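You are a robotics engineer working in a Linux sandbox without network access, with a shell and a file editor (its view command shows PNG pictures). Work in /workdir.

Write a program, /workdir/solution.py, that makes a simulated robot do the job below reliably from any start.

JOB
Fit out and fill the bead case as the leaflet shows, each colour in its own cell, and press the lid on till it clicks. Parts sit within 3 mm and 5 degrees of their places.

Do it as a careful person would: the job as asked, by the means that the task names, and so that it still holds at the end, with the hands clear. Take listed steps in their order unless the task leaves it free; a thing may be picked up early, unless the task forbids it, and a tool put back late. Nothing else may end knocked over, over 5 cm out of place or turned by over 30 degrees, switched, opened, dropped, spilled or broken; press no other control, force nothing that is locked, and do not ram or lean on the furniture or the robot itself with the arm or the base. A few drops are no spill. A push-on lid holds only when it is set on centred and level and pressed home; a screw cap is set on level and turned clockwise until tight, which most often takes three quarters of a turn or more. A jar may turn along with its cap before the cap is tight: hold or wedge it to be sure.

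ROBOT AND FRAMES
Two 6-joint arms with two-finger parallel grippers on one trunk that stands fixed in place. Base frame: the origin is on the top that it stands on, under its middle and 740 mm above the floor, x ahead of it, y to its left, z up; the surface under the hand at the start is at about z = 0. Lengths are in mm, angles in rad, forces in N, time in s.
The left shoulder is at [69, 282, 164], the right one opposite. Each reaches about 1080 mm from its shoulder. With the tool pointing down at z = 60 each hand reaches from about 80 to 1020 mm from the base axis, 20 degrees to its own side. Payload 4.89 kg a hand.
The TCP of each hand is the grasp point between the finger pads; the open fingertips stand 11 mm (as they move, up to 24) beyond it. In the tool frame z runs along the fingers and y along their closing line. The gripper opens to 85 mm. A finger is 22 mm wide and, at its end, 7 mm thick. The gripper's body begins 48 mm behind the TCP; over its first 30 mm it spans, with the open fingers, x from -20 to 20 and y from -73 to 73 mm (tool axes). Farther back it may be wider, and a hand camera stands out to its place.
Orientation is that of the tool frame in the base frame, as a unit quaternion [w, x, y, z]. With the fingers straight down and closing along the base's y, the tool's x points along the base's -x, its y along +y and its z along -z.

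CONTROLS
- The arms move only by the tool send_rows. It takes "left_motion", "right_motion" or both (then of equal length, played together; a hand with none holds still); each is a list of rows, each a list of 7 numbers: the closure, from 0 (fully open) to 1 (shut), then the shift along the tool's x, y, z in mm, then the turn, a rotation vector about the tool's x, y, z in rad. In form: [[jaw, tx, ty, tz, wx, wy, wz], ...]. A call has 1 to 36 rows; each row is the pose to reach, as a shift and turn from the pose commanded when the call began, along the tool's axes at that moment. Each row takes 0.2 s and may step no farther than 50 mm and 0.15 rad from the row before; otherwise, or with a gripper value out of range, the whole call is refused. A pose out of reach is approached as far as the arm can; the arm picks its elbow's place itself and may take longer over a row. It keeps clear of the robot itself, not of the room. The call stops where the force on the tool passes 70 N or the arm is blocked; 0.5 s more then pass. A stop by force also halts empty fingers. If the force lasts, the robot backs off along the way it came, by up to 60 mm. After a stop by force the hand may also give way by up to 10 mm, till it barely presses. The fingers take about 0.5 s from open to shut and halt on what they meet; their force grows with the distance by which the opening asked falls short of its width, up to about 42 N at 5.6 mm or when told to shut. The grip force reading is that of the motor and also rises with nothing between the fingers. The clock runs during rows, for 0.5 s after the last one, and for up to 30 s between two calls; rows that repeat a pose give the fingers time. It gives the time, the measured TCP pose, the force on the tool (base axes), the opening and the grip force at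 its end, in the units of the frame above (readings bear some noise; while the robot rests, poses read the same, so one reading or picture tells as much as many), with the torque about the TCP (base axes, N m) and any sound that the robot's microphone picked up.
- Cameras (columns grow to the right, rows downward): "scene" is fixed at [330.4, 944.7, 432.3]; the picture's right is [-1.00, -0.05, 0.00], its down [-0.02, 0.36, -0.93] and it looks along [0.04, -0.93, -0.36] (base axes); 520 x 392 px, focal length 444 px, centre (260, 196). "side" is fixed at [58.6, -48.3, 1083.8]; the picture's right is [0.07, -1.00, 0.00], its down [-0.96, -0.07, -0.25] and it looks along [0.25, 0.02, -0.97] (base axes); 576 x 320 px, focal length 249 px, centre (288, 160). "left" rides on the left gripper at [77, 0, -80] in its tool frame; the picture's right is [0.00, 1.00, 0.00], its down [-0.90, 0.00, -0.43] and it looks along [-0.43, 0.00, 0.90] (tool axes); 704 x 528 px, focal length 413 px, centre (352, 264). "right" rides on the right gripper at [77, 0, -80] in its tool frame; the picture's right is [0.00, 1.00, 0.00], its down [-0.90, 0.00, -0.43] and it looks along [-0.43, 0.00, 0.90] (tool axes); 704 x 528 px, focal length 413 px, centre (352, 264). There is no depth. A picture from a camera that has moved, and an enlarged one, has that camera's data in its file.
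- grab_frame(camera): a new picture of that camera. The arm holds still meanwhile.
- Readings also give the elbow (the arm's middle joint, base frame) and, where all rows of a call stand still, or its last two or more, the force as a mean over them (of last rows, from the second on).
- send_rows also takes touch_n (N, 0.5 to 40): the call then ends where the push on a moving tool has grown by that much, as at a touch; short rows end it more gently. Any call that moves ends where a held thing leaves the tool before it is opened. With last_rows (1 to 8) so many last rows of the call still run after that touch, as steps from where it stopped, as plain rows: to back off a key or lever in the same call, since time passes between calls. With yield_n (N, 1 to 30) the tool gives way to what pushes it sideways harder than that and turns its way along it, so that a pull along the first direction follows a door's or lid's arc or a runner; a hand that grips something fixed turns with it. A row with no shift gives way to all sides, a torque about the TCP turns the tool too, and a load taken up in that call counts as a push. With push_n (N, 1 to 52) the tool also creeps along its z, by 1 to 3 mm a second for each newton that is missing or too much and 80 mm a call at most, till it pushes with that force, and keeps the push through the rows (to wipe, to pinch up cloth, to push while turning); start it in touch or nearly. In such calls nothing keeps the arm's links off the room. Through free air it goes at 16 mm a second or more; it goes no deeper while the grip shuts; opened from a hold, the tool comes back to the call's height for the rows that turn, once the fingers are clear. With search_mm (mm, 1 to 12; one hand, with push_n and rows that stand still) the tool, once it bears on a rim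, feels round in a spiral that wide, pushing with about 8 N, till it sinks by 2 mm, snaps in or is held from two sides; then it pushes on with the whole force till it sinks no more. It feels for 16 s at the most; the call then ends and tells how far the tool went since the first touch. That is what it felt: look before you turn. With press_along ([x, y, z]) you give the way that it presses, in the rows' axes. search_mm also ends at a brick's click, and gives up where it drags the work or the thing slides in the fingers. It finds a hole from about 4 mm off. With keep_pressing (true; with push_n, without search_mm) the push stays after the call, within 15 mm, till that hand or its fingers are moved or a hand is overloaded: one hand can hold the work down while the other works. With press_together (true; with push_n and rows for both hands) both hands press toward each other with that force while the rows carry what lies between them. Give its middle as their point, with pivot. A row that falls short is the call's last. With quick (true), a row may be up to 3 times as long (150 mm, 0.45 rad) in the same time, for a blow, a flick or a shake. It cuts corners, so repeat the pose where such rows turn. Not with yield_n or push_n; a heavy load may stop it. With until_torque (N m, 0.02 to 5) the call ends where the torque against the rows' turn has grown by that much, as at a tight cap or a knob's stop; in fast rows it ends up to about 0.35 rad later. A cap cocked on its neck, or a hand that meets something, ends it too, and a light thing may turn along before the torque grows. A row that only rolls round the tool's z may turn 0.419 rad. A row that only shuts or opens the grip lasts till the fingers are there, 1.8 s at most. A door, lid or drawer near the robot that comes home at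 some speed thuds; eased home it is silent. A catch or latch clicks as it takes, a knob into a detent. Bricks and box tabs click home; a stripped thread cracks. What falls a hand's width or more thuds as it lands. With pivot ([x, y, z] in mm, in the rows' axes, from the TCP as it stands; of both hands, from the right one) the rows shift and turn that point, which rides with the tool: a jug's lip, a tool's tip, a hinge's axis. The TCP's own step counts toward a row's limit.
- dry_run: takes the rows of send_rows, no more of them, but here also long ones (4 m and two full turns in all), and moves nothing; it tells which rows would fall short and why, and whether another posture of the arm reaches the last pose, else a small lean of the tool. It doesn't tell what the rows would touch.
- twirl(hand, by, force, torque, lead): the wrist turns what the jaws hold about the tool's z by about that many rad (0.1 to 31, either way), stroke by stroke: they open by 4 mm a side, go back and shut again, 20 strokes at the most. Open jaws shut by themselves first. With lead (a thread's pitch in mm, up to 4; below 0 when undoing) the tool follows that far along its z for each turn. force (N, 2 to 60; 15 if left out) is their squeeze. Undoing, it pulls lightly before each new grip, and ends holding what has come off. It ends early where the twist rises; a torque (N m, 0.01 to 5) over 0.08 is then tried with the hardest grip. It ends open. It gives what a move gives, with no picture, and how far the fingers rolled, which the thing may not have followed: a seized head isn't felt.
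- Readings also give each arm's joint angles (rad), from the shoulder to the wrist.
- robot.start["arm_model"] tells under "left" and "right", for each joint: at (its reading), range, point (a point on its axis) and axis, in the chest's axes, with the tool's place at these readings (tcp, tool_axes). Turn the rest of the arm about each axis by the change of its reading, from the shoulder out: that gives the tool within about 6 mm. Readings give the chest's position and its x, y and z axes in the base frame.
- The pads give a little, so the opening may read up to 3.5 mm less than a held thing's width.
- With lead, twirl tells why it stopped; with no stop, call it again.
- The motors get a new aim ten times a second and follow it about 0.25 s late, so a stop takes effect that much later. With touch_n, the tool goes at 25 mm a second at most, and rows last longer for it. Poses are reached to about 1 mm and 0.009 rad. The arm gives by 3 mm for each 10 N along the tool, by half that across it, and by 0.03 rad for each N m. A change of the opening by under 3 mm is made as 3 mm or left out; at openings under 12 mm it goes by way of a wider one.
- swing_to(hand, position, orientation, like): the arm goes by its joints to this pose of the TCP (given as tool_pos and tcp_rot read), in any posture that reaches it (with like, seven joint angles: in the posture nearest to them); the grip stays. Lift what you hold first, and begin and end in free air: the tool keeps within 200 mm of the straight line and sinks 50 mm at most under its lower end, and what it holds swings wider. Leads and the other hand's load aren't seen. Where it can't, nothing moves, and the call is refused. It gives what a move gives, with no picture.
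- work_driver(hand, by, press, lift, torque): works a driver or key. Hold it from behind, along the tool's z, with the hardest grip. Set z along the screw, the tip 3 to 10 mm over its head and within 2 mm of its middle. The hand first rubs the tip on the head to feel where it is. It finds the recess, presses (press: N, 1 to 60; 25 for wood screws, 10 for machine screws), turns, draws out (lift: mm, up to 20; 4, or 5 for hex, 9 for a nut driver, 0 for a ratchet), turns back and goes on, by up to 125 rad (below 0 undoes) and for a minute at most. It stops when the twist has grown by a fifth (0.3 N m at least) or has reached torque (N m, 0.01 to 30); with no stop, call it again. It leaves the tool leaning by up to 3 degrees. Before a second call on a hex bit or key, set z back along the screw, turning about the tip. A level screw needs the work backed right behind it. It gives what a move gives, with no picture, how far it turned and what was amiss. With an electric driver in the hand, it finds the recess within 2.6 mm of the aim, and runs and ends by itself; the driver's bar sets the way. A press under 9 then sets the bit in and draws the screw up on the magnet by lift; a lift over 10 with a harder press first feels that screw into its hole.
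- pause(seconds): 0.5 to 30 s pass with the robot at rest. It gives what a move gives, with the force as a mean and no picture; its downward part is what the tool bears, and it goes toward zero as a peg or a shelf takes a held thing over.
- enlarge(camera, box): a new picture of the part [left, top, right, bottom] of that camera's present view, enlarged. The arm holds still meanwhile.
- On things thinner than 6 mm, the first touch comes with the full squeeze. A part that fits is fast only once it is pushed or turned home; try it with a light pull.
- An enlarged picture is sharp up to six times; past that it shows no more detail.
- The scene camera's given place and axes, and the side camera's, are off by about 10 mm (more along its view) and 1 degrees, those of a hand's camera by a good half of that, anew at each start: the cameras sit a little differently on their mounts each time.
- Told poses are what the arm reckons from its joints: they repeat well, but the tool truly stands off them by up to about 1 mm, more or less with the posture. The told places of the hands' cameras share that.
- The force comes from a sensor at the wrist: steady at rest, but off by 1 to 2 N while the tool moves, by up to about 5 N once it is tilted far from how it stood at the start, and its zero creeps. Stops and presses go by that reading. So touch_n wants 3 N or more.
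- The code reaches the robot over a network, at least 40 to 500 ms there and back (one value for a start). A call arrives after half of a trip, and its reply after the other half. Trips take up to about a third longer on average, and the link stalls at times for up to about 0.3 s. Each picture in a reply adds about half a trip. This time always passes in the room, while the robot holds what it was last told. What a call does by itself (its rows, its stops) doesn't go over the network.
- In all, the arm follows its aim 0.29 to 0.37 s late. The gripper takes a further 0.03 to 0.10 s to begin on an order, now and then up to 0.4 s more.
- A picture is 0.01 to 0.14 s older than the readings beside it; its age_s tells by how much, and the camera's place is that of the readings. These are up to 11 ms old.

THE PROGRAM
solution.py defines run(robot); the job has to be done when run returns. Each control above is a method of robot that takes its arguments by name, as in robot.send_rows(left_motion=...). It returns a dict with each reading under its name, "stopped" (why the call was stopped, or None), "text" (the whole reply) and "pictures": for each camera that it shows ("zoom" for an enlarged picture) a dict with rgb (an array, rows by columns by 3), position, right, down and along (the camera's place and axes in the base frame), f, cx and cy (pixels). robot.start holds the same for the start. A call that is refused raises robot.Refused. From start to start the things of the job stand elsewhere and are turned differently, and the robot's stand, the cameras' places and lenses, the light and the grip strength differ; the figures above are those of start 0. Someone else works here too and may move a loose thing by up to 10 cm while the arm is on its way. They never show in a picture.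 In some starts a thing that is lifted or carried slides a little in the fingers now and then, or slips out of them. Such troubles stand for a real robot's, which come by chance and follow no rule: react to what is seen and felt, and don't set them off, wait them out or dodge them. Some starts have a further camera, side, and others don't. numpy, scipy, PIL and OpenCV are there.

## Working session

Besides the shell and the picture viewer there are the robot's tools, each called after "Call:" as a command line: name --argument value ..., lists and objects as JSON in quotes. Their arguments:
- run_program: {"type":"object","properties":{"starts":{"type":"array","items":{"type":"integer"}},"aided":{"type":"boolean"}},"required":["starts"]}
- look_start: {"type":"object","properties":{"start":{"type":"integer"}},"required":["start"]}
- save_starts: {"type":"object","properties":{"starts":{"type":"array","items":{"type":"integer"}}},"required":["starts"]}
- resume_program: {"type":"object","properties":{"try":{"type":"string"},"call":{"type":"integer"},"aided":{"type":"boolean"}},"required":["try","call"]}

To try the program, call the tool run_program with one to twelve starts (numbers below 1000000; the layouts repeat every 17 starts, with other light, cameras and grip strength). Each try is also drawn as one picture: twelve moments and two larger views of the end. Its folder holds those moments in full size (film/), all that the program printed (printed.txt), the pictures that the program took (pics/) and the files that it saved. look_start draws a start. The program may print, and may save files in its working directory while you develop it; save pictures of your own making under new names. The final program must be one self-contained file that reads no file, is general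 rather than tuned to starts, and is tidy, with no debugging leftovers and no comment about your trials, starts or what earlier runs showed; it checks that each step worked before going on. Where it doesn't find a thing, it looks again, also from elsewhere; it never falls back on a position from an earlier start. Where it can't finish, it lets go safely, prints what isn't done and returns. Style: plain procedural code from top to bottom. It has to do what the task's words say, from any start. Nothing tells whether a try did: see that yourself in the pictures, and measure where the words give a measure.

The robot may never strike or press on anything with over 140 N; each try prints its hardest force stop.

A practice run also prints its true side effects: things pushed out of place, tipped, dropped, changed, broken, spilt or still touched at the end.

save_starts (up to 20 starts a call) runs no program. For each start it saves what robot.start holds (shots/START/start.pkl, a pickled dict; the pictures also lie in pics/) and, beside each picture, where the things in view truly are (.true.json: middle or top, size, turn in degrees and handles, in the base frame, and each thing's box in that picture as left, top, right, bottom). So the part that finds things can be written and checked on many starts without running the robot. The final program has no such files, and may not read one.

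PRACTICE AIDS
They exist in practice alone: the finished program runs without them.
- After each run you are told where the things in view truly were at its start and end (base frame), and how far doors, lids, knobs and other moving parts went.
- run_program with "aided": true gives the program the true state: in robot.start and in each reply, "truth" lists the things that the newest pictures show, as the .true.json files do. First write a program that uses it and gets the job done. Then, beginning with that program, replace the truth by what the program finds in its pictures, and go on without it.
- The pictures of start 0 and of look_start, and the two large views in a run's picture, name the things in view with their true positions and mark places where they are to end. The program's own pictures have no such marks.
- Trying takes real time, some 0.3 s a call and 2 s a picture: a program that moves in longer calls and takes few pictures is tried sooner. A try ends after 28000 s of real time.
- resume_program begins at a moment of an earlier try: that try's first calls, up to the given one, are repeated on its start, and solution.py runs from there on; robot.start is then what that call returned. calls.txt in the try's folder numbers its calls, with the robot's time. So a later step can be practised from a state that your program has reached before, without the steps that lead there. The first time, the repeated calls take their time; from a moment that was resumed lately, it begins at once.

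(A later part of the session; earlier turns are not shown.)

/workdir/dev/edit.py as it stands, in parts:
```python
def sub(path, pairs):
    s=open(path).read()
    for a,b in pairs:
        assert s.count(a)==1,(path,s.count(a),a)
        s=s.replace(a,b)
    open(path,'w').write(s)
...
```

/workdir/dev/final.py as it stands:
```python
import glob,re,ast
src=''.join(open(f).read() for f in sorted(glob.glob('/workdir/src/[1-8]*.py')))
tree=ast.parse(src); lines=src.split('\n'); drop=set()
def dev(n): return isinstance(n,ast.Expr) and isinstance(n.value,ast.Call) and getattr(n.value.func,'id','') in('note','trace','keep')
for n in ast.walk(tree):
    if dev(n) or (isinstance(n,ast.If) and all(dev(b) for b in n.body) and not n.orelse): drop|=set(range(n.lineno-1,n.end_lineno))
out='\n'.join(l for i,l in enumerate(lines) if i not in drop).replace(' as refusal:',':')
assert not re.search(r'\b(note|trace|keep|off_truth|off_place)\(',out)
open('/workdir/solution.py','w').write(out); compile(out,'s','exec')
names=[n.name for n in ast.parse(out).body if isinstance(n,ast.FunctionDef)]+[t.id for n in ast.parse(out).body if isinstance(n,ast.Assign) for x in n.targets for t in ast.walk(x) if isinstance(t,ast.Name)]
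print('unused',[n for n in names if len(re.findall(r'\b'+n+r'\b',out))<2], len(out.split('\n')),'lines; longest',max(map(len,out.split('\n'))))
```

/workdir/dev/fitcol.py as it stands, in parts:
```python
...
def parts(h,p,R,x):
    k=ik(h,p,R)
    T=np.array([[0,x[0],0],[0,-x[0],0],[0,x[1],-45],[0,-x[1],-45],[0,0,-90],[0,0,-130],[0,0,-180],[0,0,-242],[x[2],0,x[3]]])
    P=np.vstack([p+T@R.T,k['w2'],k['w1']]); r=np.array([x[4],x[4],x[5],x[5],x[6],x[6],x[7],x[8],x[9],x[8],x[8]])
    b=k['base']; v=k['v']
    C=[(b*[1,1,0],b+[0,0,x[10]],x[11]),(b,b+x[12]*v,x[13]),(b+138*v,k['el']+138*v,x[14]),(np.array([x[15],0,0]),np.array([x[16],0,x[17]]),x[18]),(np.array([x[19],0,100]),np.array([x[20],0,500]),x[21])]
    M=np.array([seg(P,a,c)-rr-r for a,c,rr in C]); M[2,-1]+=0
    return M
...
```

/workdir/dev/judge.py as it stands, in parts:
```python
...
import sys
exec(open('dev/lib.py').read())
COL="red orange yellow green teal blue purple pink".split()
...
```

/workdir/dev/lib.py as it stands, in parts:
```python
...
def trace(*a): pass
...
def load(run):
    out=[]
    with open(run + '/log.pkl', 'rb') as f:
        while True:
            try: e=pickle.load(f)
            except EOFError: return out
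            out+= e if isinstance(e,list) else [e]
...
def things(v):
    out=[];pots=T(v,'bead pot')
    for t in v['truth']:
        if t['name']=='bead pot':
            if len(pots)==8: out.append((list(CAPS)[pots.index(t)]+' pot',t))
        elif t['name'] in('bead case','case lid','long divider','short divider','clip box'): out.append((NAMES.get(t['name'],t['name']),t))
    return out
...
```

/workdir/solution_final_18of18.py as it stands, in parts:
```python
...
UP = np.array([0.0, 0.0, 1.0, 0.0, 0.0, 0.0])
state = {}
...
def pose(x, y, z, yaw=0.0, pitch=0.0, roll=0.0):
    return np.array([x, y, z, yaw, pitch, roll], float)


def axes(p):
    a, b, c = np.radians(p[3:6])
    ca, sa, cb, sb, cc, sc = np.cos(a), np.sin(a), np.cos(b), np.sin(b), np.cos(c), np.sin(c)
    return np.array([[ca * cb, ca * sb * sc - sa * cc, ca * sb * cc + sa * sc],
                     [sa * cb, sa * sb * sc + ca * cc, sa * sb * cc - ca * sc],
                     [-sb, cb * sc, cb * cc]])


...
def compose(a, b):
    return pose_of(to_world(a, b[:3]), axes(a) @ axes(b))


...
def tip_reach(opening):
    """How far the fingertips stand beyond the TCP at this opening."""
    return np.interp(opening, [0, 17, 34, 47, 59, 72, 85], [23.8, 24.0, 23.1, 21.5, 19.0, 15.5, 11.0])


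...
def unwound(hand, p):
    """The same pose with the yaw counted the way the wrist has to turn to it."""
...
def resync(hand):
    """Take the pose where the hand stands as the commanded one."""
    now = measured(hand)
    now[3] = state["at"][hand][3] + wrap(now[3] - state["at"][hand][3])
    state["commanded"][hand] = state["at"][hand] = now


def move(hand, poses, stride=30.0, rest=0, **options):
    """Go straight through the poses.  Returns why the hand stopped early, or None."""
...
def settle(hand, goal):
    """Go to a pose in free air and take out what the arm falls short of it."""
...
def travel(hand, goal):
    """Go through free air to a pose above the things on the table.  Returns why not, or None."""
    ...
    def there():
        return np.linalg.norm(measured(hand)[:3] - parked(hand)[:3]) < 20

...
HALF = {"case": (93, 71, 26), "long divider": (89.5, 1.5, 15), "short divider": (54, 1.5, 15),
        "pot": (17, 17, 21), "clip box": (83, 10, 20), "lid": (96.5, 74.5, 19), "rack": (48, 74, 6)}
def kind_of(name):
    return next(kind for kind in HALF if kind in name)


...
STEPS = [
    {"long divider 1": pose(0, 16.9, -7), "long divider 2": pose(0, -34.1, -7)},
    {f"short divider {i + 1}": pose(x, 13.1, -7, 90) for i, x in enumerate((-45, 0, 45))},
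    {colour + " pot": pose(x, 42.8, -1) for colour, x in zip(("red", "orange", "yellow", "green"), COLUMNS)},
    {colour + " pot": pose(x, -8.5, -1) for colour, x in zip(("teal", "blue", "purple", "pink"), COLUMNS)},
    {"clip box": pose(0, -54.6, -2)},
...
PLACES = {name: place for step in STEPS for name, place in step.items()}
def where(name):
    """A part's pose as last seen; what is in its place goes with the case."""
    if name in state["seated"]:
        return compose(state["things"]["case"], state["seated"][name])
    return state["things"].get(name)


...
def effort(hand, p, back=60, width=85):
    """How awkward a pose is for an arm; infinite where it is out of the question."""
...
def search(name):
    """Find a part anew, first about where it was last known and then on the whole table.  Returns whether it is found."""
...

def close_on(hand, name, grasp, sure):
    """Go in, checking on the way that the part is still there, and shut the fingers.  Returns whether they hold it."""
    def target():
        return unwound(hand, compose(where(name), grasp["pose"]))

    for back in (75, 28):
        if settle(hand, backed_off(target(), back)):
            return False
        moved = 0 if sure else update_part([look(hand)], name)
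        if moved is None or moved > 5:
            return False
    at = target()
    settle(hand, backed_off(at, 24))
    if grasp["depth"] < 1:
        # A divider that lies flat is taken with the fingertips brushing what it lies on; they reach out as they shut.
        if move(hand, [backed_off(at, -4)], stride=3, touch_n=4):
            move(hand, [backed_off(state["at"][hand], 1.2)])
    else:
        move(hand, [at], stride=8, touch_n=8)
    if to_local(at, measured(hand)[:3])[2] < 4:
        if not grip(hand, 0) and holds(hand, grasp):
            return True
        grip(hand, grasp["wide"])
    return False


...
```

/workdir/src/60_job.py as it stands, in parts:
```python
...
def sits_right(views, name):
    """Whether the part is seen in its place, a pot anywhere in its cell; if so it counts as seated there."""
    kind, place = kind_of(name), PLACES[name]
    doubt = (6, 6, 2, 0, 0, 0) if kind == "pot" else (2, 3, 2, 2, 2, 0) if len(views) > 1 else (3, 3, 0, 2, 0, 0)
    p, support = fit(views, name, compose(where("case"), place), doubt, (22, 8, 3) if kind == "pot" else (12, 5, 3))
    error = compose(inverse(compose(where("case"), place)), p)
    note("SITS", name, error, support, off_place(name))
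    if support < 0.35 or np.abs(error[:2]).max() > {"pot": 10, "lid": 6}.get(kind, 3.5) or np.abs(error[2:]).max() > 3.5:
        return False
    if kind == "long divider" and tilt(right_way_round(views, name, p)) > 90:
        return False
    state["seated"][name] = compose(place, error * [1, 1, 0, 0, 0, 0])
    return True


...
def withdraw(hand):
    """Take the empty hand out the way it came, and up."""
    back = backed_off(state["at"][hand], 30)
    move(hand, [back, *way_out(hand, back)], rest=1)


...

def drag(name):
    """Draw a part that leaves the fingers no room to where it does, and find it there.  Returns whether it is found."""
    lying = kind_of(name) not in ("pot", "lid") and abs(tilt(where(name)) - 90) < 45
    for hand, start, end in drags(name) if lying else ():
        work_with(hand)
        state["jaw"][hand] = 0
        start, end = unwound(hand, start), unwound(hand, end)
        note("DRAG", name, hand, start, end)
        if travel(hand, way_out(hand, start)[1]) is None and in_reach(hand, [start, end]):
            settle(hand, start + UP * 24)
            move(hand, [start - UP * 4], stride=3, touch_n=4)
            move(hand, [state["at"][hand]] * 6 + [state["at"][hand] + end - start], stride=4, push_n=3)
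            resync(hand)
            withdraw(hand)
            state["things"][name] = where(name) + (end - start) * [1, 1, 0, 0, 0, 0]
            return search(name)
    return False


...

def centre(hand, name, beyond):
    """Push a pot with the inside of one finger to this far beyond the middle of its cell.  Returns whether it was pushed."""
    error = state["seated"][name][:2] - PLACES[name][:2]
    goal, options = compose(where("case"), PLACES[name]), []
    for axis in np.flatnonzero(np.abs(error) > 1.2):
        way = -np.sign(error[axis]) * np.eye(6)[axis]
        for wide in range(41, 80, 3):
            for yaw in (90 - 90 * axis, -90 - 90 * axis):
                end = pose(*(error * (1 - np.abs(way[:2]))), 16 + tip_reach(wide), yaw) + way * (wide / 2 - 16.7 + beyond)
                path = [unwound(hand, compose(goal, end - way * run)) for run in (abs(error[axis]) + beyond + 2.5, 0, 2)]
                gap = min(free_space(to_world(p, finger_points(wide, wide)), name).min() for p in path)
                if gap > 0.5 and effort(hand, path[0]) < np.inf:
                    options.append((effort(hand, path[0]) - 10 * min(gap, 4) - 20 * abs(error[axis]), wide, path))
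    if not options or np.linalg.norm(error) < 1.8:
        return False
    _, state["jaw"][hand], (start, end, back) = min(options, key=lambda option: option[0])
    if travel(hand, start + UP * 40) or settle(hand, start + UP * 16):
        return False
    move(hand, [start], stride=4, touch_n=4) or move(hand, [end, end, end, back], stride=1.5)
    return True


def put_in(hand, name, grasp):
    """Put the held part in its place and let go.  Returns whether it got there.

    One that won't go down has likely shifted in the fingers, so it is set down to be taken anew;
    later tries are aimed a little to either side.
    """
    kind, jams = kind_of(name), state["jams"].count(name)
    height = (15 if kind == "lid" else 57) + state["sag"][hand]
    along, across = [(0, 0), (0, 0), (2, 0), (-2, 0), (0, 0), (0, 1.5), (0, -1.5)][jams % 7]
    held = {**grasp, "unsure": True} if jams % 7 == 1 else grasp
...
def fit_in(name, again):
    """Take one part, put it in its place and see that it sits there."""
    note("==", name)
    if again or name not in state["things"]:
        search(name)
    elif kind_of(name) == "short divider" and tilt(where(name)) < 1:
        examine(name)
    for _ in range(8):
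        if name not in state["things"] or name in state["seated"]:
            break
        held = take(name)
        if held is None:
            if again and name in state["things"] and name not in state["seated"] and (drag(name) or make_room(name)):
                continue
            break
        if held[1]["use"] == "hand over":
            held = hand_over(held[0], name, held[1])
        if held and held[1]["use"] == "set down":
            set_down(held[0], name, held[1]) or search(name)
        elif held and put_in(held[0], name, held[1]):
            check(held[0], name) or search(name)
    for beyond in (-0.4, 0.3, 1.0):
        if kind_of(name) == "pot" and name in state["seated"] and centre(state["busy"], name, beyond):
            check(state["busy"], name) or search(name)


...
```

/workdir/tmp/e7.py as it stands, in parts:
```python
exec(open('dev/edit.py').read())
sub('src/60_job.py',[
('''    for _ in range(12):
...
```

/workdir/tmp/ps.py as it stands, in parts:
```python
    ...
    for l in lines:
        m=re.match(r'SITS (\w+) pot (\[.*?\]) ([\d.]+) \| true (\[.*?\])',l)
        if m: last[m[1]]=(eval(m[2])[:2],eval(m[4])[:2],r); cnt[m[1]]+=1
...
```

```bash
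cd /workdir; cat > tmp/m.py <<'E'
import re
exec(open('dev/lib.py').read())
rows=[]
for f in sorted(glob.glob('runs/02[5-9]*/trace.txt')+glob.glob('runs/03*/trace.txt')):
    txt=open(f).read().split('\n'); name=None; L=None
    for i,l in enumerate(txt):
        if l.startswith('== '): name=l[3:].strip(); parts=[]
        if name!='clip box': continue
        if l.startswith('grasp clip box'): g=eval(l[l.find('['):]); parts=[]
        if l.startswith('  pic') and 'close_on' in l: k=int(l.split()[1])
        if l.startswith('part clip box'): parts.append(l[14:])
        if l.startswith('in hand') and 'true' in l and parts:
            L=L or load(f[:-10]); b=L[k]['things']['clip box']; s=np.sign(np.cos(np.radians(b[3]-g[3])))
            est=eval(l[8:l.find(']')+1]); tr=eval(re.search(r'true (\[.*?\])',l).group(1)); sup=float(re.search(r'\] ([\d.]+) \|',l).group(1))
            last=eval(re.search(r'true (\[.*?\])',parts[-1]).group(1))
            sit=[m for m in txt[i:] if m.startswith('SITS clip box')]
            rows.append((est[0],tr[0]*s,last[0]*s,sup)); print(f.split('/')[1],'est %.1f true %.1f before grasp %.1f sup %.2f'%rows[-1],np.round(g[:4]), sit[0][14:26] if sit else '')
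R=np.array(rows); print(np.corrcoef(R[:,0],R[:,1])[0,1],np.polyfit(R[:,0],R[:,1],1),R.mean(0),R.std(0))
E
python tmp/m.py; grep "^part clip\|^found clip\|^grasp clip\|^in hand\|^case\|SITS clip" runs/037_start2119/trace.txt | grep -A5 "clip" | tail -14 | cut -c1-150
```

```text
025_start40 est -0.9 true 0.2 before grasp 0.1 sup 0.52 [160.  67.  54. -44.] [-0.2, -0.3,
025_start41 est 2.1 true -1.5 before grasp 0.4 sup 0.68 [ 221. -113.   26.   -2.] [0.5, -0.2, 
025_start42 est -1.6 true 0.0 before grasp -0.4 sup 0.62 [240. 240.  54. -30.] [-0.3, -0.6,
025_start43 est -0.4 true -0.9 before grasp -0.7 sup 0.74 [233. -73.  54.  92.] [-0.1, -0.1,
025_start48 est -0.3 true -0.8 before grasp -1.1 sup 0.81 [126. -13.  54.  80.] [-0.2, 0.4, 
025_start50 est 0.3 true 0.9 before grasp 1.7 sup 0.82 [157. 206.  54. -59.] [0.2, -0.1, 
028_start74 est 1.3 true 0.7 before grasp 0.2 sup 0.72 [158.  65.  54. -44.] [0.7, -0.3, 
028_start75 est -0.7 true -0.8 before grasp 0.1 sup 0.74 [253. -92.  54.  -2.] [0.9, 0.4, 0
028_start76 est 1.1 true -0.2 before grasp -0.1 sup 0.45 [240. 240.  54. -30.] [-0.5, 0.3, 
028_start77 est -0.0 true 0.0 before grasp -0.1 sup 0.72 [236. -73.  54.  92.] [0.9, 0.4, 0
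028_start78 est -0.1 true 0.1 before grasp -0.1 sup 0.76 [ 104. -101.   54.  -80.] [1.1, -0.8, 
028_start79 est -0.1 true -0.1 before grasp 0.4 sup 0.60 [ 151. -158.   54.  -18.] [-0.4, 0.0, 
029_start80 est 0.2 true -1.7 before grasp -2.1 sup 0.78 [156. -20.  54. -90.] [-0.2, -0.2,
029_start81 est 0.0 true 0.8 before grasp -0.0 sup 0.46 [180.  80.  54. -86.] [0.5, -1.0, 
029_start82 est 0.1 true 1.8 before grasp 1.7 sup 0.70 [125. -15.  54.  80.] [1.1, -0.4, 
029_start83 est 0.6 true 1.1 before grasp 0.7 sup 0.72 [192.  64.  54. -79.] [-0.2, 0.2, 
029_start84 est -0.8 true -1.6 before grasp -1.4 sup 0.49 [160. 202.  54. -60.] [-0.5, 0.6, 
029_start95 est -0.8 true -1.6 before grasp -1.7 sup 0.67 [ 104. -102.   54.  -80.] [0.2, 0.0, 0
case [0.2, 0.1, 0.0, -0.0, 0.0, 0.0] 0.82
case share 0.61
in hand [-0.2, 0.6, -0.8] [0.1, -0.5, 0.0] 0.99 | true [-0.7, -0.6, 0.3] yaw 0.1 tilt 0
case [-2.3, -0.4, 0.0, -0.0, -0.0, 0.0] 0.83
--
grasp clip box right put in 42 [153.5, -158.0, 53.8, -17.6, -0.0, 0.0]
part clip box [-0.4, 0.3, 0.0] -0.1 0.86 | true [1.8, 0.1, 0.0] yaw -0.3 tilt 0
part clip box [0.0, 0.3, 0.0] -0.03 0.71 | true [1.8, -0.1, 0.0] yaw -0.3 tilt 0
in hand [-2.5, -1.9, -1.2] [0.1, -2.0, 0.0] 0.73 | true [2.8, -0.4, 0.5] yaw -0.2 tilt 0
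case [1.2, 0.2, 0.0, 0.2, 0.0, 0.0] 0.96
case [0.4, -0.2, 0.0, -0.1, 0.0, 0.0] 0.99
SITS clip box [2.4, -0.6, 0.0, 0.2, -0.0, 0.0] 0.81 | true [2.2, -0.1, 0.0] yaw 1.0 tilt 0
in hand [0.3, -1.9, -2.1] [0.3, 1.6, 0.0] 0.73 | true [2.3, -0.7, 0.5] yaw -0.2 tilt 0
case [0.2, 0.4, 0.0, 0.0, 0.0, 0.0] 0.94Traceback (most recent call last):
  File "/workdir/tmp/m.py", line 13, in <module>
    L=L or load(f[:-10]); b=L[k]['things']['clip box']; s=np.sign(np.cos(np.radians(b[3]-g[3])))
           ~~~~^^^^^^^^^
  File "<string>", line 11, in load
FileNotFoundError: [Errno 2] No such file or directory: 'runs/030_start85/log.pkl'
```

```bash
cd /workdir; cp -r src src_v26; python - <<'E'
exec(open('dev/edit.py').read())
sub('src/60_job.py',[
("""    if support < 0.35 or np.abs(error[:2]).max() > {"pot": 10, "lid": 6}.get(kind, 3.5) or np.abs(error[2:]).max() > 3.5:
""","""    play = {"pot": (10, 10), "lid": (6, 6), "clip box": (8, 3.5)}.get(kind, (3.5, 3.5))
    if support < 0.35 or (np.abs(error) > [*play, 3.5, 3.5, 3.5, 3.5]).any():
"""),
('''"""Whether the part is seen in its place, a pot anywhere in its cell; if so it counts as seated there."""''',
 '''"""Whether the part is seen in its place, a pot or the box anywhere in its cell; if so it counts as seated there."""'''),
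('''def drag(name):
''','''def draw_along(hand, start, end):
    """Press lightly on a part with the shut fingertips and draw it along."""
    settle(hand, start + UP * 24)
    move(hand, [start - UP * 4], stride=3, touch_n=4)
    move(hand, [state["at"][hand]] * 6 + [state["at"][hand] + end - start] * 3, stride=4, push_n=3)
    resync(hand)


def drag(name):
'''),
('''            settle(hand, start + UP * 24)
            move(hand, [start - UP * 4], stride=3, touch_n=4)
            move(hand, [state["at"][hand]] * 6 + [state["at"][hand] + end - start], stride=4, push_n=3)
            resync(hand)
            withdraw(hand)
''','''            draw_along(hand, start, end)
            withdraw(hand)
'''),
('def centre(hand, name, beyond):','def centre_pot(hand, name, beyond):'),
('''def put_in(hand, name, grasp):
''','''def centre_box(hand, name, beyond):
    """Draw the clip box to this far beyond the middle of its channel.  Returns whether it was drawn."""
    error = state["seated"][name][0] - PLACES[name][0]
    if abs(error) < 1.8:
        return False
    tops = [compose(where("case"), PLACES[name] + pose(0, 0, HALF[name][2] + tip_reach(0), yaw)) for yaw in (0, 180)]
    start = unwound(hand, min(tops, key=lambda top: effort(hand, top)))
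    state["jaw"][hand] = 0
    if travel(hand, start + UP * 45):
        return False
    draw_along(hand, start, start - pose(*axes(where("case"))[:, 0]) * (error + np.sign(error) * beyond))
    return True


def put_in(hand, name, grasp):
'''),
('''    for beyond in (-0.4, 0.3, 1.0):
        if kind_of(name) == "pot" and name in state["seated"] and centre(state["busy"], name, beyond):
''','''    centre = {"pot": centre_pot, "clip box": centre_box}.get(kind_of(name))
    for beyond in (-0.4, 0.3, 1.0):
        if centre and name in state["seated"] and centre(state["busy"], name, beyond):
''')])
E
cat > src/lab_box.py <<'E'

# ---- box lab: only the long dividers and the box, which is put in off its middle
import random
STEPS[:] = [STEPS[0], STEPS[1], STEPS[4]]
_goals_for = goals_for
_fit_in3 = fit_in
def fit_in(name, again):
    if "short" in name: state["seated"][name] = PLACES[name]; return
    _fit_in3(name, again)
def goals_for(name, grasp):
    off = random.Random(int(where("case")[0] / 10)).choice([-4.5, -3, 3, 4.5]) * (name == "clip box")
    return [goal + pose(off, 0, 0) for goal in _goals_for(name, grasp)]
E
dev/build.sh src/lab_box.py
```

```text
(no output)
```

Call:
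run_program --starts '[201,203,207,214]' --aided true

```text
start 201: the program ran to its end; ended at 315 s after 194 calls; force stops 0; side effects: none; picture: runs/038_start201/film.png
truly, at the start (base frame, mm): bead case middle [293.0, 22.0, 26.0], turned -94.0 degrees; long divider middle [459.0, 221.0, 19.0], turned -86.0 degrees; long divider middle [426.0, 218.0, 19.0], turned -86.0 degrees; short divider middle [328.0, 211.0, 19.0], turned -86.0 degrees; short divider middle [361.0, 213.0, 19.0], turned -86.0 degrees; short divider middle [393.0, 216.0, 19.0], turned -86.0 degrees; bead pot middle [421.0, 6.0, 21.0], turned -13.0 degrees; bead pot middle [555.0, 320.0, 21.0], turned -14.0 degrees; bead pot middle [234.0, -227.0, 21.0], turned 7.0 degrees; bead pot middle [334.0, 324.0, 21.0], turned -128.0 degrees; bead pot middle [38.0, -131.0, 21.0], turned -56.0 degrees; bead pot middle [99.0, 126.0, 21.0], turned 73.0 degrees; bead pot middle [485.0, -24.0, 21.0], turned -52.0 degrees; clip box middle [125.0, -13.0, 20.0], turned 80.0 degrees; case lid middle [407.0, -330.0, 19.0], turned -114.0 degrees; leaflet middle [632.0, 0.0, 133.0], turned -90.0 degrees
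truly, at the end (base frame, mm): bead case middle [293.0, 22.0, 26.0], turned -94.0 degrees; long divider middle [311.0, 21.0, 19.0], turned -94.0 degrees; long divider middle [260.0, 24.0, 19.0], turned -94.0 degrees; short divider middle [327.0, 210.0, 19.0], turned -85.0 degrees; short divider middle [360.0, 213.0, 19.0], turned -85.0 degrees; short divider middle [392.0, 216.0, 19.0], turned -85.0 degrees; bead pot middle [130.0, -291.0, 21.0], turned 168.0 degrees; bead pot middle [421.0, 6.0, 21.0], turned -13.0 degrees; bead pot middle [555.0, 320.0, 21.0], turned -14.0 degrees; bead pot middle [234.0, -227.0, 21.0], turned 7.0 degrees; bead pot middle [334.0, 324.0, 21.0], turned -128.0 degrees; bead pot middle [38.0, -131.0, 21.0], turned -56.0 degrees; bead pot middle [99.0, 126.0, 21.0], turned 73.0 degrees; bead pot middle [485.0, -24.0, 21.0], turned -52.0 degrees; clip box middle [241.0, 28.0, 24.0], turned 85.0 degrees; case lid middle [407.0, -330.0, 19.0], turned -114.0 degrees
The long divider 1 has slipped from the fingers; looking for it.
Not in place: red pot, orange pot, yellow pot, green pot, teal pot, blue pot, purple pot, pink pot, lid

start 203: the program ran to its end; ended at 227 s after 176 calls; force stops 0; side effects: none; picture: runs/038_start203/film.png
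truly, at the start (base frame, mm): bead case middle [269.0, -17.0, 26.0], turned -88.0 degrees; long divider middle [430.0, 257.0, 19.0], turned -86.0 degrees; long divider middle [397.0, 255.0, 19.0], turned -86.0 degrees; short divider middle [298.0, 247.0, 19.0], turned -86.0 degrees; short divider middle [331.0, 250.0, 19.0], turned -86.0 degrees; short divider middle [364.0, 252.0, 19.0], turned -86.0 degrees; bead pot middle [66.0, 101.0, 21.0], turned -75.0 degrees; bead pot middle [269.0, -229.0, 21.0], turned -88.0 degrees; bead pot middle [310.0, 347.0, 21.0], turned 49.0 degrees; bead pot middle [91.0, -274.0, 21.0], turned 6.0 degrees; bead pot middle [234.0, 345.0, 21.0], turned -76.0 degrees; bead pot middle [421.0, -71.0, 21.0], turned 4.0 degrees; bead pot middle [507.0, 290.0, 21.0], turned 69.0 degrees; bead pot middle [131.0, -146.0, 21.0], turned 168.0 degrees; clip box middle [159.0, 203.0, 20.0], turned 120.0 degrees; case lid middle [428.0, -338.0, 19.0], turned -93.0 degrees
truly, at the end (base frame, mm): bead case middle [269.0, -17.0, 26.0], turned -88.0 degrees; long divider middle [287.0, -17.0, 19.0], turned -88.0 degrees; long divider middle [236.0, -19.0, 19.0], turned -88.0 degrees; short divider middle [298.0, 247.0, 19.0], turned -85.0 degrees; short divider middle [331.0, 250.0, 19.0], turned -85.0 degrees; short divider middle [364.0, 252.0, 19.0], turned -85.0 degrees; bead pot middle [66.0, 101.0, 21.0], turned -75.0 degrees; bead pot middle [269.0, -229.0, 21.0], turned -88.0 degrees; bead pot middle [310.0, 347.0, 21.0], turned 49.0 degrees; bead pot middle [91.0, -274.0, 21.0], turned 6.0 degrees; bead pot middle [234.0, 345.0, 21.0], turned -76.0 degrees; bead pot middle [421.0, -71.0, 21.0], turned 4.0 degrees; bead pot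 middle [507.0, 290.0, 21.0], turned 69.0 degrees; bead pot middle [131.0, -146.0, 21.0], turned 168.0 degrees; clip box middle [216.0, -20.0, 24.0], turned 92.0 degrees; case lid middle [428.0, -338.0, 19.0], turned -93.0 degrees
Not in place: red pot, orange pot, yellow pot, green pot, teal pot, blue pot, purple pot, pink pot, lid

start 207: the program ran to its end; ended at 255 s after 184 calls; force stops 0; side effects: none; picture: runs/038_start207/film.png
truly, at the start (base frame, mm): bead case middle [347.0, -24.0, 26.0], turned 83.0 degrees; long divider middle [439.0, 236.0, 19.0], turned -114.0 degrees; long divider middle [409.0, 250.0, 19.0], turned -114.0 degrees; short divider middle [319.0, 290.0, 19.0], turned -114.0 degrees; short divider middle [349.0, 277.0, 19.0], turned -114.0 degrees; short divider middle [379.0, 263.0, 19.0], turned -114.0 degrees; bead pot middle [470.0, -123.0, 21.0], turned 92.0 degrees; bead pot middle [131.0, 47.0, 21.0], turned 26.0 degrees; bead pot middle [147.0, 303.0, 21.0], turned 97.0 degrees; bead pot middle [473.0, -11.0, 21.0], turned 91.0 degrees; bead pot middle [136.0, 135.0, 21.0], turned -152.0 degrees; bead pot middle [216.0, -308.0, 21.0], turned 152.0 degrees; bead pot middle [204.0, 28.0, 21.0], turned 81.0 degrees; bead pot middle [208.0, 279.0, 21.0], turned 2.0 degrees; clip box middle [150.0, -95.0, 20.0], turned 75.0 degrees; case lid middle [388.0, -324.0, 19.0], turned -90.0 degrees
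truly, at the end (base frame, mm): bead case middle [347.0, -24.0, 26.0], turned 83.0 degrees; long divider middle [329.0, -22.0, 19.0], turned -97.0 degrees; long divider middle [380.0, -28.0, 19.0], turned -97.0 degrees; short divider middle [318.0, 290.0, 19.0], turned -114.0 degrees; short divider middle [348.0, 277.0, 19.0], turned -114.0 degrees; short divider middle [378.0, 263.0, 19.0], turned -114.0 degrees; bead pot middle [470.0, -123.0, 21.0], turned 92.0 degrees; bead pot middle [131.0, 47.0, 21.0], turned 26.0 degrees; bead pot middle [147.0, 303.0, 21.0], turned 97.0 degrees; bead pot middle [473.0, -11.0, 21.0], turned 91.0 degrees; bead pot middle [136.0, 135.0, 21.0], turned -152.0 degrees; bead pot middle [216.0, -308.0, 21.0], turned 152.0 degrees; bead pot middle [204.0, 28.0, 21.0], turned 81.0 degrees; bead pot middle [208.0, 279.0, 21.0], turned 2.0 degrees; clip box middle [400.0, -30.0, 24.0], turned 83.0 degrees; case lid middle [388.0, -324.0, 19.0], turned -90.0 degrees
Not in place: red pot, orange pot, yellow pot, green pot, teal pot, blue pot, purple pot, pink pot, lid

start 214: the program ran to its end; ended at 230 s after 174 calls; force stops 0; side effects: none; picture: runs/038_start214/film.png
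truly, at the start (base frame, mm): bead case middle [330.0, 27.0, 26.0], turned -178.0 degrees; long divider middle [479.0, 225.0, 19.0], turned -90.0 degrees; long divider middle [446.0, 225.0, 19.0], turned -90.0 degrees; short divider middle [347.0, 225.0, 19.0], turned -90.0 degrees; short divider middle [380.0, 225.0, 19.0], turned -90.0 degrees; short divider middle [413.0, 225.0, 19.0], turned -90.0 degrees; bead pot middle [341.0, -219.0, 21.0], turned -173.0 degrees; bead pot middle [344.0, -124.0, 21.0], turned -49.0 degrees; bead pot middle [171.0, 107.0, 21.0], turned -7.0 degrees; bead pot middle [279.0, -120.0, 21.0], turned -175.0 degrees; bead pot middle [284.0, 330.0, 21.0], turned -108.0 degrees; bead pot middle [214.0, -161.0, 21.0], turned 179.0 degrees; bead pot middle [412.0, 136.0, 21.0], turned 92.0 degrees; bead pot middle [172.0, 228.0, 21.0], turned 140.0 degrees; clip box middle [104.0, -101.0, 20.0], turned 100.0 degrees; case lid middle [487.0, -291.0, 19.0], turned 67.0 degrees
truly, at the end (base frame, mm): bead case middle [330.0, 27.0, 26.0], turned -178.0 degrees; long divider middle [331.0, 9.0, 19.0], turned 2.0 degrees; long divider middle [329.0, 60.0, 19.0], turned 2.0 degrees; short divider middle [348.0, 225.0, 19.0], turned -90.0 degrees; short divider middle [381.0, 225.0, 19.0], turned -90.0 degrees; short divider middle [414.0, 225.0, 19.0], turned -90.0 degrees; bead pot middle [341.0, -219.0, 21.0], turned -173.0 degrees; bead pot middle [344.0, -124.0, 21.0], turned -49.0 degrees; bead pot middle [171.0, 107.0, 21.0], turned -7.0 degrees; bead pot middle [279.0, -120.0, 21.0], turned -175.0 degrees; bead pot middle [284.0, 330.0, 21.0], turned -108.0 degrees; bead pot middle [214.0, -161.0, 21.0], turned 179.0 degrees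; bead pot middle [412.0, 136.0, 21.0], turned 92.0 degrees; bead pot middle [172.0, 228.0, 21.0], turned 140.0 degrees; clip box middle [331.0, 80.0, 24.0], turned -178.0 degrees; case lid middle [487.0, -291.0, 19.0], turned 67.0 degrees
Not in place: red pot, orange pot, yellow pot, green pot, teal pot, blue pot, purple pot, pink pot, lid
```

```bash
cd /workdir; for r in runs/038_*; do echo $r; grep -A200 "^lowered\|^in hand" $r/trace.txt | tac | sed '/^in hand/q' | tac | grep "^SITS\|^case \|^SEARCH\|stopped\|Trace" | cut -c1-190; done; grep -A14 "^SITS clip" runs/038_start201/trace.txt | head -16 | cut -c1-260
```

```text
runs/038_start201
case [-0.1, -0.5, 0.0, -0.1, 0.0, 0.0] 0.98
case [0.0, 0.2, 0.0, -0.0, 0.0, 0.0] 0.99
SITS clip box [-4.8, 0.6, 0.0, -0.3, -0.0, 0.0] 0.83 | true [-5.4, 1.6, 0.0] yaw -1.0 tilt 0
    300.0 l [239.0, 26.9, 63.8, -94.2, 0.0, 0.0] err [-0.3, 0.3, 3.9] F [1.6, -0.2, 2.3] op 0.0 16.1 head pan, tilt: [-0.04, 1.15] stopped in row 10 (left hand): the force on the tool change
case [0.1, -0.1, 0.0, 0.0, 0.0, 0.0] 1.0
SITS clip box [-0.9, 1.0, 0.0, -0.3, -0.0, 0.0] 0.81 | true [-2.4, 1.8, 0.0] yaw -1.0 tilt 0
runs/038_start203
case [0.0, -0.0, 0.0, 0.0, 0.0, 0.0] 0.97
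case [-0.2, 0.3, 0.0, -0.1, 0.0, 0.0] 0.99
SITS clip box [3.5, 0.4, 0.0, 0.1, -0.0, 0.0] 0.86 | true [3.1, 1.0, 0.0] yaw 0.0 tilt 0
    215.0 l [216.1, -19.6, 63.8, -87.7, 0.0, 0.0] err [-0.6, -0.5, 3.5] F [-0.3, -0.4, 1.3] op 0.0 24.4 stopped in row 10 (left hand): the force on the tool changed by as much as was asked; 
case [0.1, -0.4, 0.0, 0.0, 0.0, 0.0] 0.99
SITS clip box [0.2, 0.5, 0.0, 0.1, -0.0, 0.0] 0.87 | true [1.1, 1.0, 0.0] yaw 0.0 tilt 0
runs/038_start207
case [0.7, -0.3, 0.0, -0.1, 0.0, 0.0] 0.99
case [0.0, -0.1, 0.0, -0.0, 0.0, 0.0] 1.0
SITS clip box [4.1, 0.2, 0.0, -0.2, -0.0, 0.0] 0.82 | true [4.6, 0.3, 0.0] yaw 0.0 tilt 0
    242.7 r [400.7, -29.3, 63.8, 83.2, 0.0, 0.0] err [-0.4, 0.7, 3.9] F [0.7, 0.2, 0.8] op 0.0 18.7 stopped in row 10 (right hand): the force on the tool changed by as much as was asked; the
case [-0.1, 0.1, 0.0, 0.0, 0.0, 0.0] 0.99
SITS clip box [0.2, 0.2, 0.0, -0.3, -0.0, 0.0] 0.81 | true [0.5, 0.8, 0.0] yaw 0.0 tilt 0
runs/038_start214
case [-0.0, 0.3, 0.0, 0.0, 0.0, 0.0] 0.95
case [0.0, 0.0, 0.0, -0.0, 0.0, 0.0] 0.99
SITS clip box [-1.8, 0.5, 0.0, 0.4, -0.0, 0.0] 0.86 | true [-2.8, 1.2, 0.0] yaw 0.0 tilt 0
SITS clip box [-4.8, 0.6, 0.0, -0.3, -0.0, 0.0] 0.83 | true [-5.4, 1.6, 0.0] yaw -1.0 tilt 0
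    294.2 l [239.0, 26.9, 112.8, -94.2, 0.0, 0.0] err [0.4, -0.3, -0.7] F [0.7, 0.2, 1.2] op 0.0 15.9 head pan, tilt: [-0.04, 1.15]
    295.6 l [239.0, 26.9, 91.8, -94.2, 0.0, 0.0] err [0.8, -0.7, -0.4] F [1.4, 0.7, 0.5] op 0.0 15.3 head pan, tilt: [-0.04, 1.15]
    297.0 l [239.0, 26.9, 91.8, -94.2, 0.0, 0.0] err [-0.4, 0.5, -0.1] F [0.5, 0.4, 1.1] op 0.0 15.7 head pan, tilt: [-0.04, 1.15]
    300.0 l [239.0, 26.9, 63.8, -94.2, 0.0, 0.0] err [-0.3, 0.3, 3.9] F [1.6, -0.2, 2.3] op 0.0 16.1 head pan, tilt: [-0.04, 1.15] stopped in row 10 (left hand): the force on the tool changed by as much as was asked; the commanded pose now lies on the row's li
    302.9 l [238.7, 22.5, 67.7, -94.2, 0.0, 0.0] err [0.2, 0.4, -0.0] F [1.1, 0.6, 1.0] op 0.0 16.1 head pan, tilt: [-0.04, 1.15]
    304.6 l [238.9, 22.9, 79.7, -94.2, -0.1, -0.2] err [-0.5, 0.3, -0.6] F [0.2, -0.2, 0.4] op 0.0 16.2 head pan, tilt: [-0.04, 1.15]
    306.1 l [238.9, 22.9, 124.7, -94.2, -0.1, -0.2] err [-0.7, 0.2, -0.2] F [1.0, 0.4, -0.7] op 0.0 15.6 head pan, tilt: [-0.04, 1.15]
    307.6 l [240.4, 42.8, 154.7, -94.2, 0.0, 0.0] err [-1.0, -0.2, -0.5] F [1.4, -0.6, 0.0] op 59.7 0.0 head pan, tilt: [-0.04, 1.15]
  pic 44 check left
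case [0.1, -0.1, 0.0, 0.0, 0.0, 0.0] 1.0
SITS clip box [-0.9, 1.0, 0.0, -0.3, -0.0, 0.0] 0.81 | true [-2.4, 1.8, 0.0] yaw -1.0 tilt 0
    309.5 l [240.4, 42.8, 200.0, -94.2, 0.0, 0.0] err [-0.8, -0.4, -0.5] F [0.7, 0.2, 0.7] op 59.7 0.1 head pan, tilt: [-0.04, 1.15]
    314.4 l [400.0, 480.0, 340.0, 0.0, 0.0, 0.0] err [-1.9, -0.4, 0.8] F [0.7, 0.0, -0.5] op 59.7 0.0 head pan, tilt: [-0.04, 1.15]
RSS 337 CPU 28.79
```

```bash
cd /workdir; python - <<'E'
exec(open('dev/edit.py').read())
sub('src/60_job.py',[("    if abs(error) < 1.8:\n","    if abs(error) < 1.4:\n")])
E
python dev/final.py; diff solution_final_18of18.py solution.py; cp solution.py solution_v3.py
```

```text
unused [] 1928 lines; longest 133
1425c1425
<     """Whether the part is seen in its place, a pot anywhere in its cell; if so it counts as seated there."""
---
>     """Whether the part is seen in its place, a pot or the box anywhere in its cell; if so it counts as seated there."""
1430c1430,1431
<     if support < 0.35 or np.abs(error[:2]).max() > {"pot": 10, "lid": 6}.get(kind, 3.5) or np.abs(error[2:]).max() > 3.5:
---
>     play = {"pot": (10, 10), "lid": (6, 6), "clip box": (8, 3.5)}.get(kind, (3.5, 3.5))
>     if support < 0.35 or (np.abs(error) > [*play, 3.5, 3.5, 3.5, 3.5]).any():
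1530a1532,1539
> def draw_along(hand, start, end):
>     """Press lightly on a part with the shut fingertips and draw it along."""
>     settle(hand, start + UP * 24)
>     move(hand, [start - UP * 4], stride=3, touch_n=4)
>     move(hand, [state["at"][hand]] * 6 + [state["at"][hand] + end - start] * 3, stride=4, push_n=3)
>     resync(hand)
> 
> 
1539,1542c1548
<             settle(hand, start + UP * 24)
<             move(hand, [start - UP * 4], stride=3, touch_n=4)
<             move(hand, [state["at"][hand]] * 6 + [state["at"][hand] + end - start], stride=4, push_n=3)
<             resync(hand)
---
>             draw_along(hand, start, end)
1793c1799
< def centre(hand, name, beyond):
---
> def centre_pot(hand, name, beyond):
1814a1821,1834
> def centre_box(hand, name, beyond):
>     """Draw the clip box to this far beyond the middle of its channel.  Returns whether it was drawn."""
>     error = state["seated"][name][0] - PLACES[name][0]
>     if abs(error) < 1.4:
>         return False
>     tops = [compose(where("case"), PLACES[name] + pose(0, 0, HALF[name][2] + tip_reach(0), yaw)) for yaw in (0, 180)]
>     start = unwound(hand, min(tops, key=lambda top: effort(hand, top)))
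>     state["jaw"][hand] = 0
>     if travel(hand, start + UP * 45):
>         return False
>     draw_along(hand, start, start - pose(*axes(where("case"))[:, 0]) * (error + np.sign(error) * beyond))
>     return True
> 
> 
1868a1889
>     centre = {"pot": centre_pot, "clip box": centre_box}.get(kind_of(name))
1870c1891
<         if kind_of(name) == "pot" and name in state["seated"] and centre(state["busy"], name, beyond):
---
>         if centre and name in state["seated"] and centre(state["busy"], name, beyond):
```

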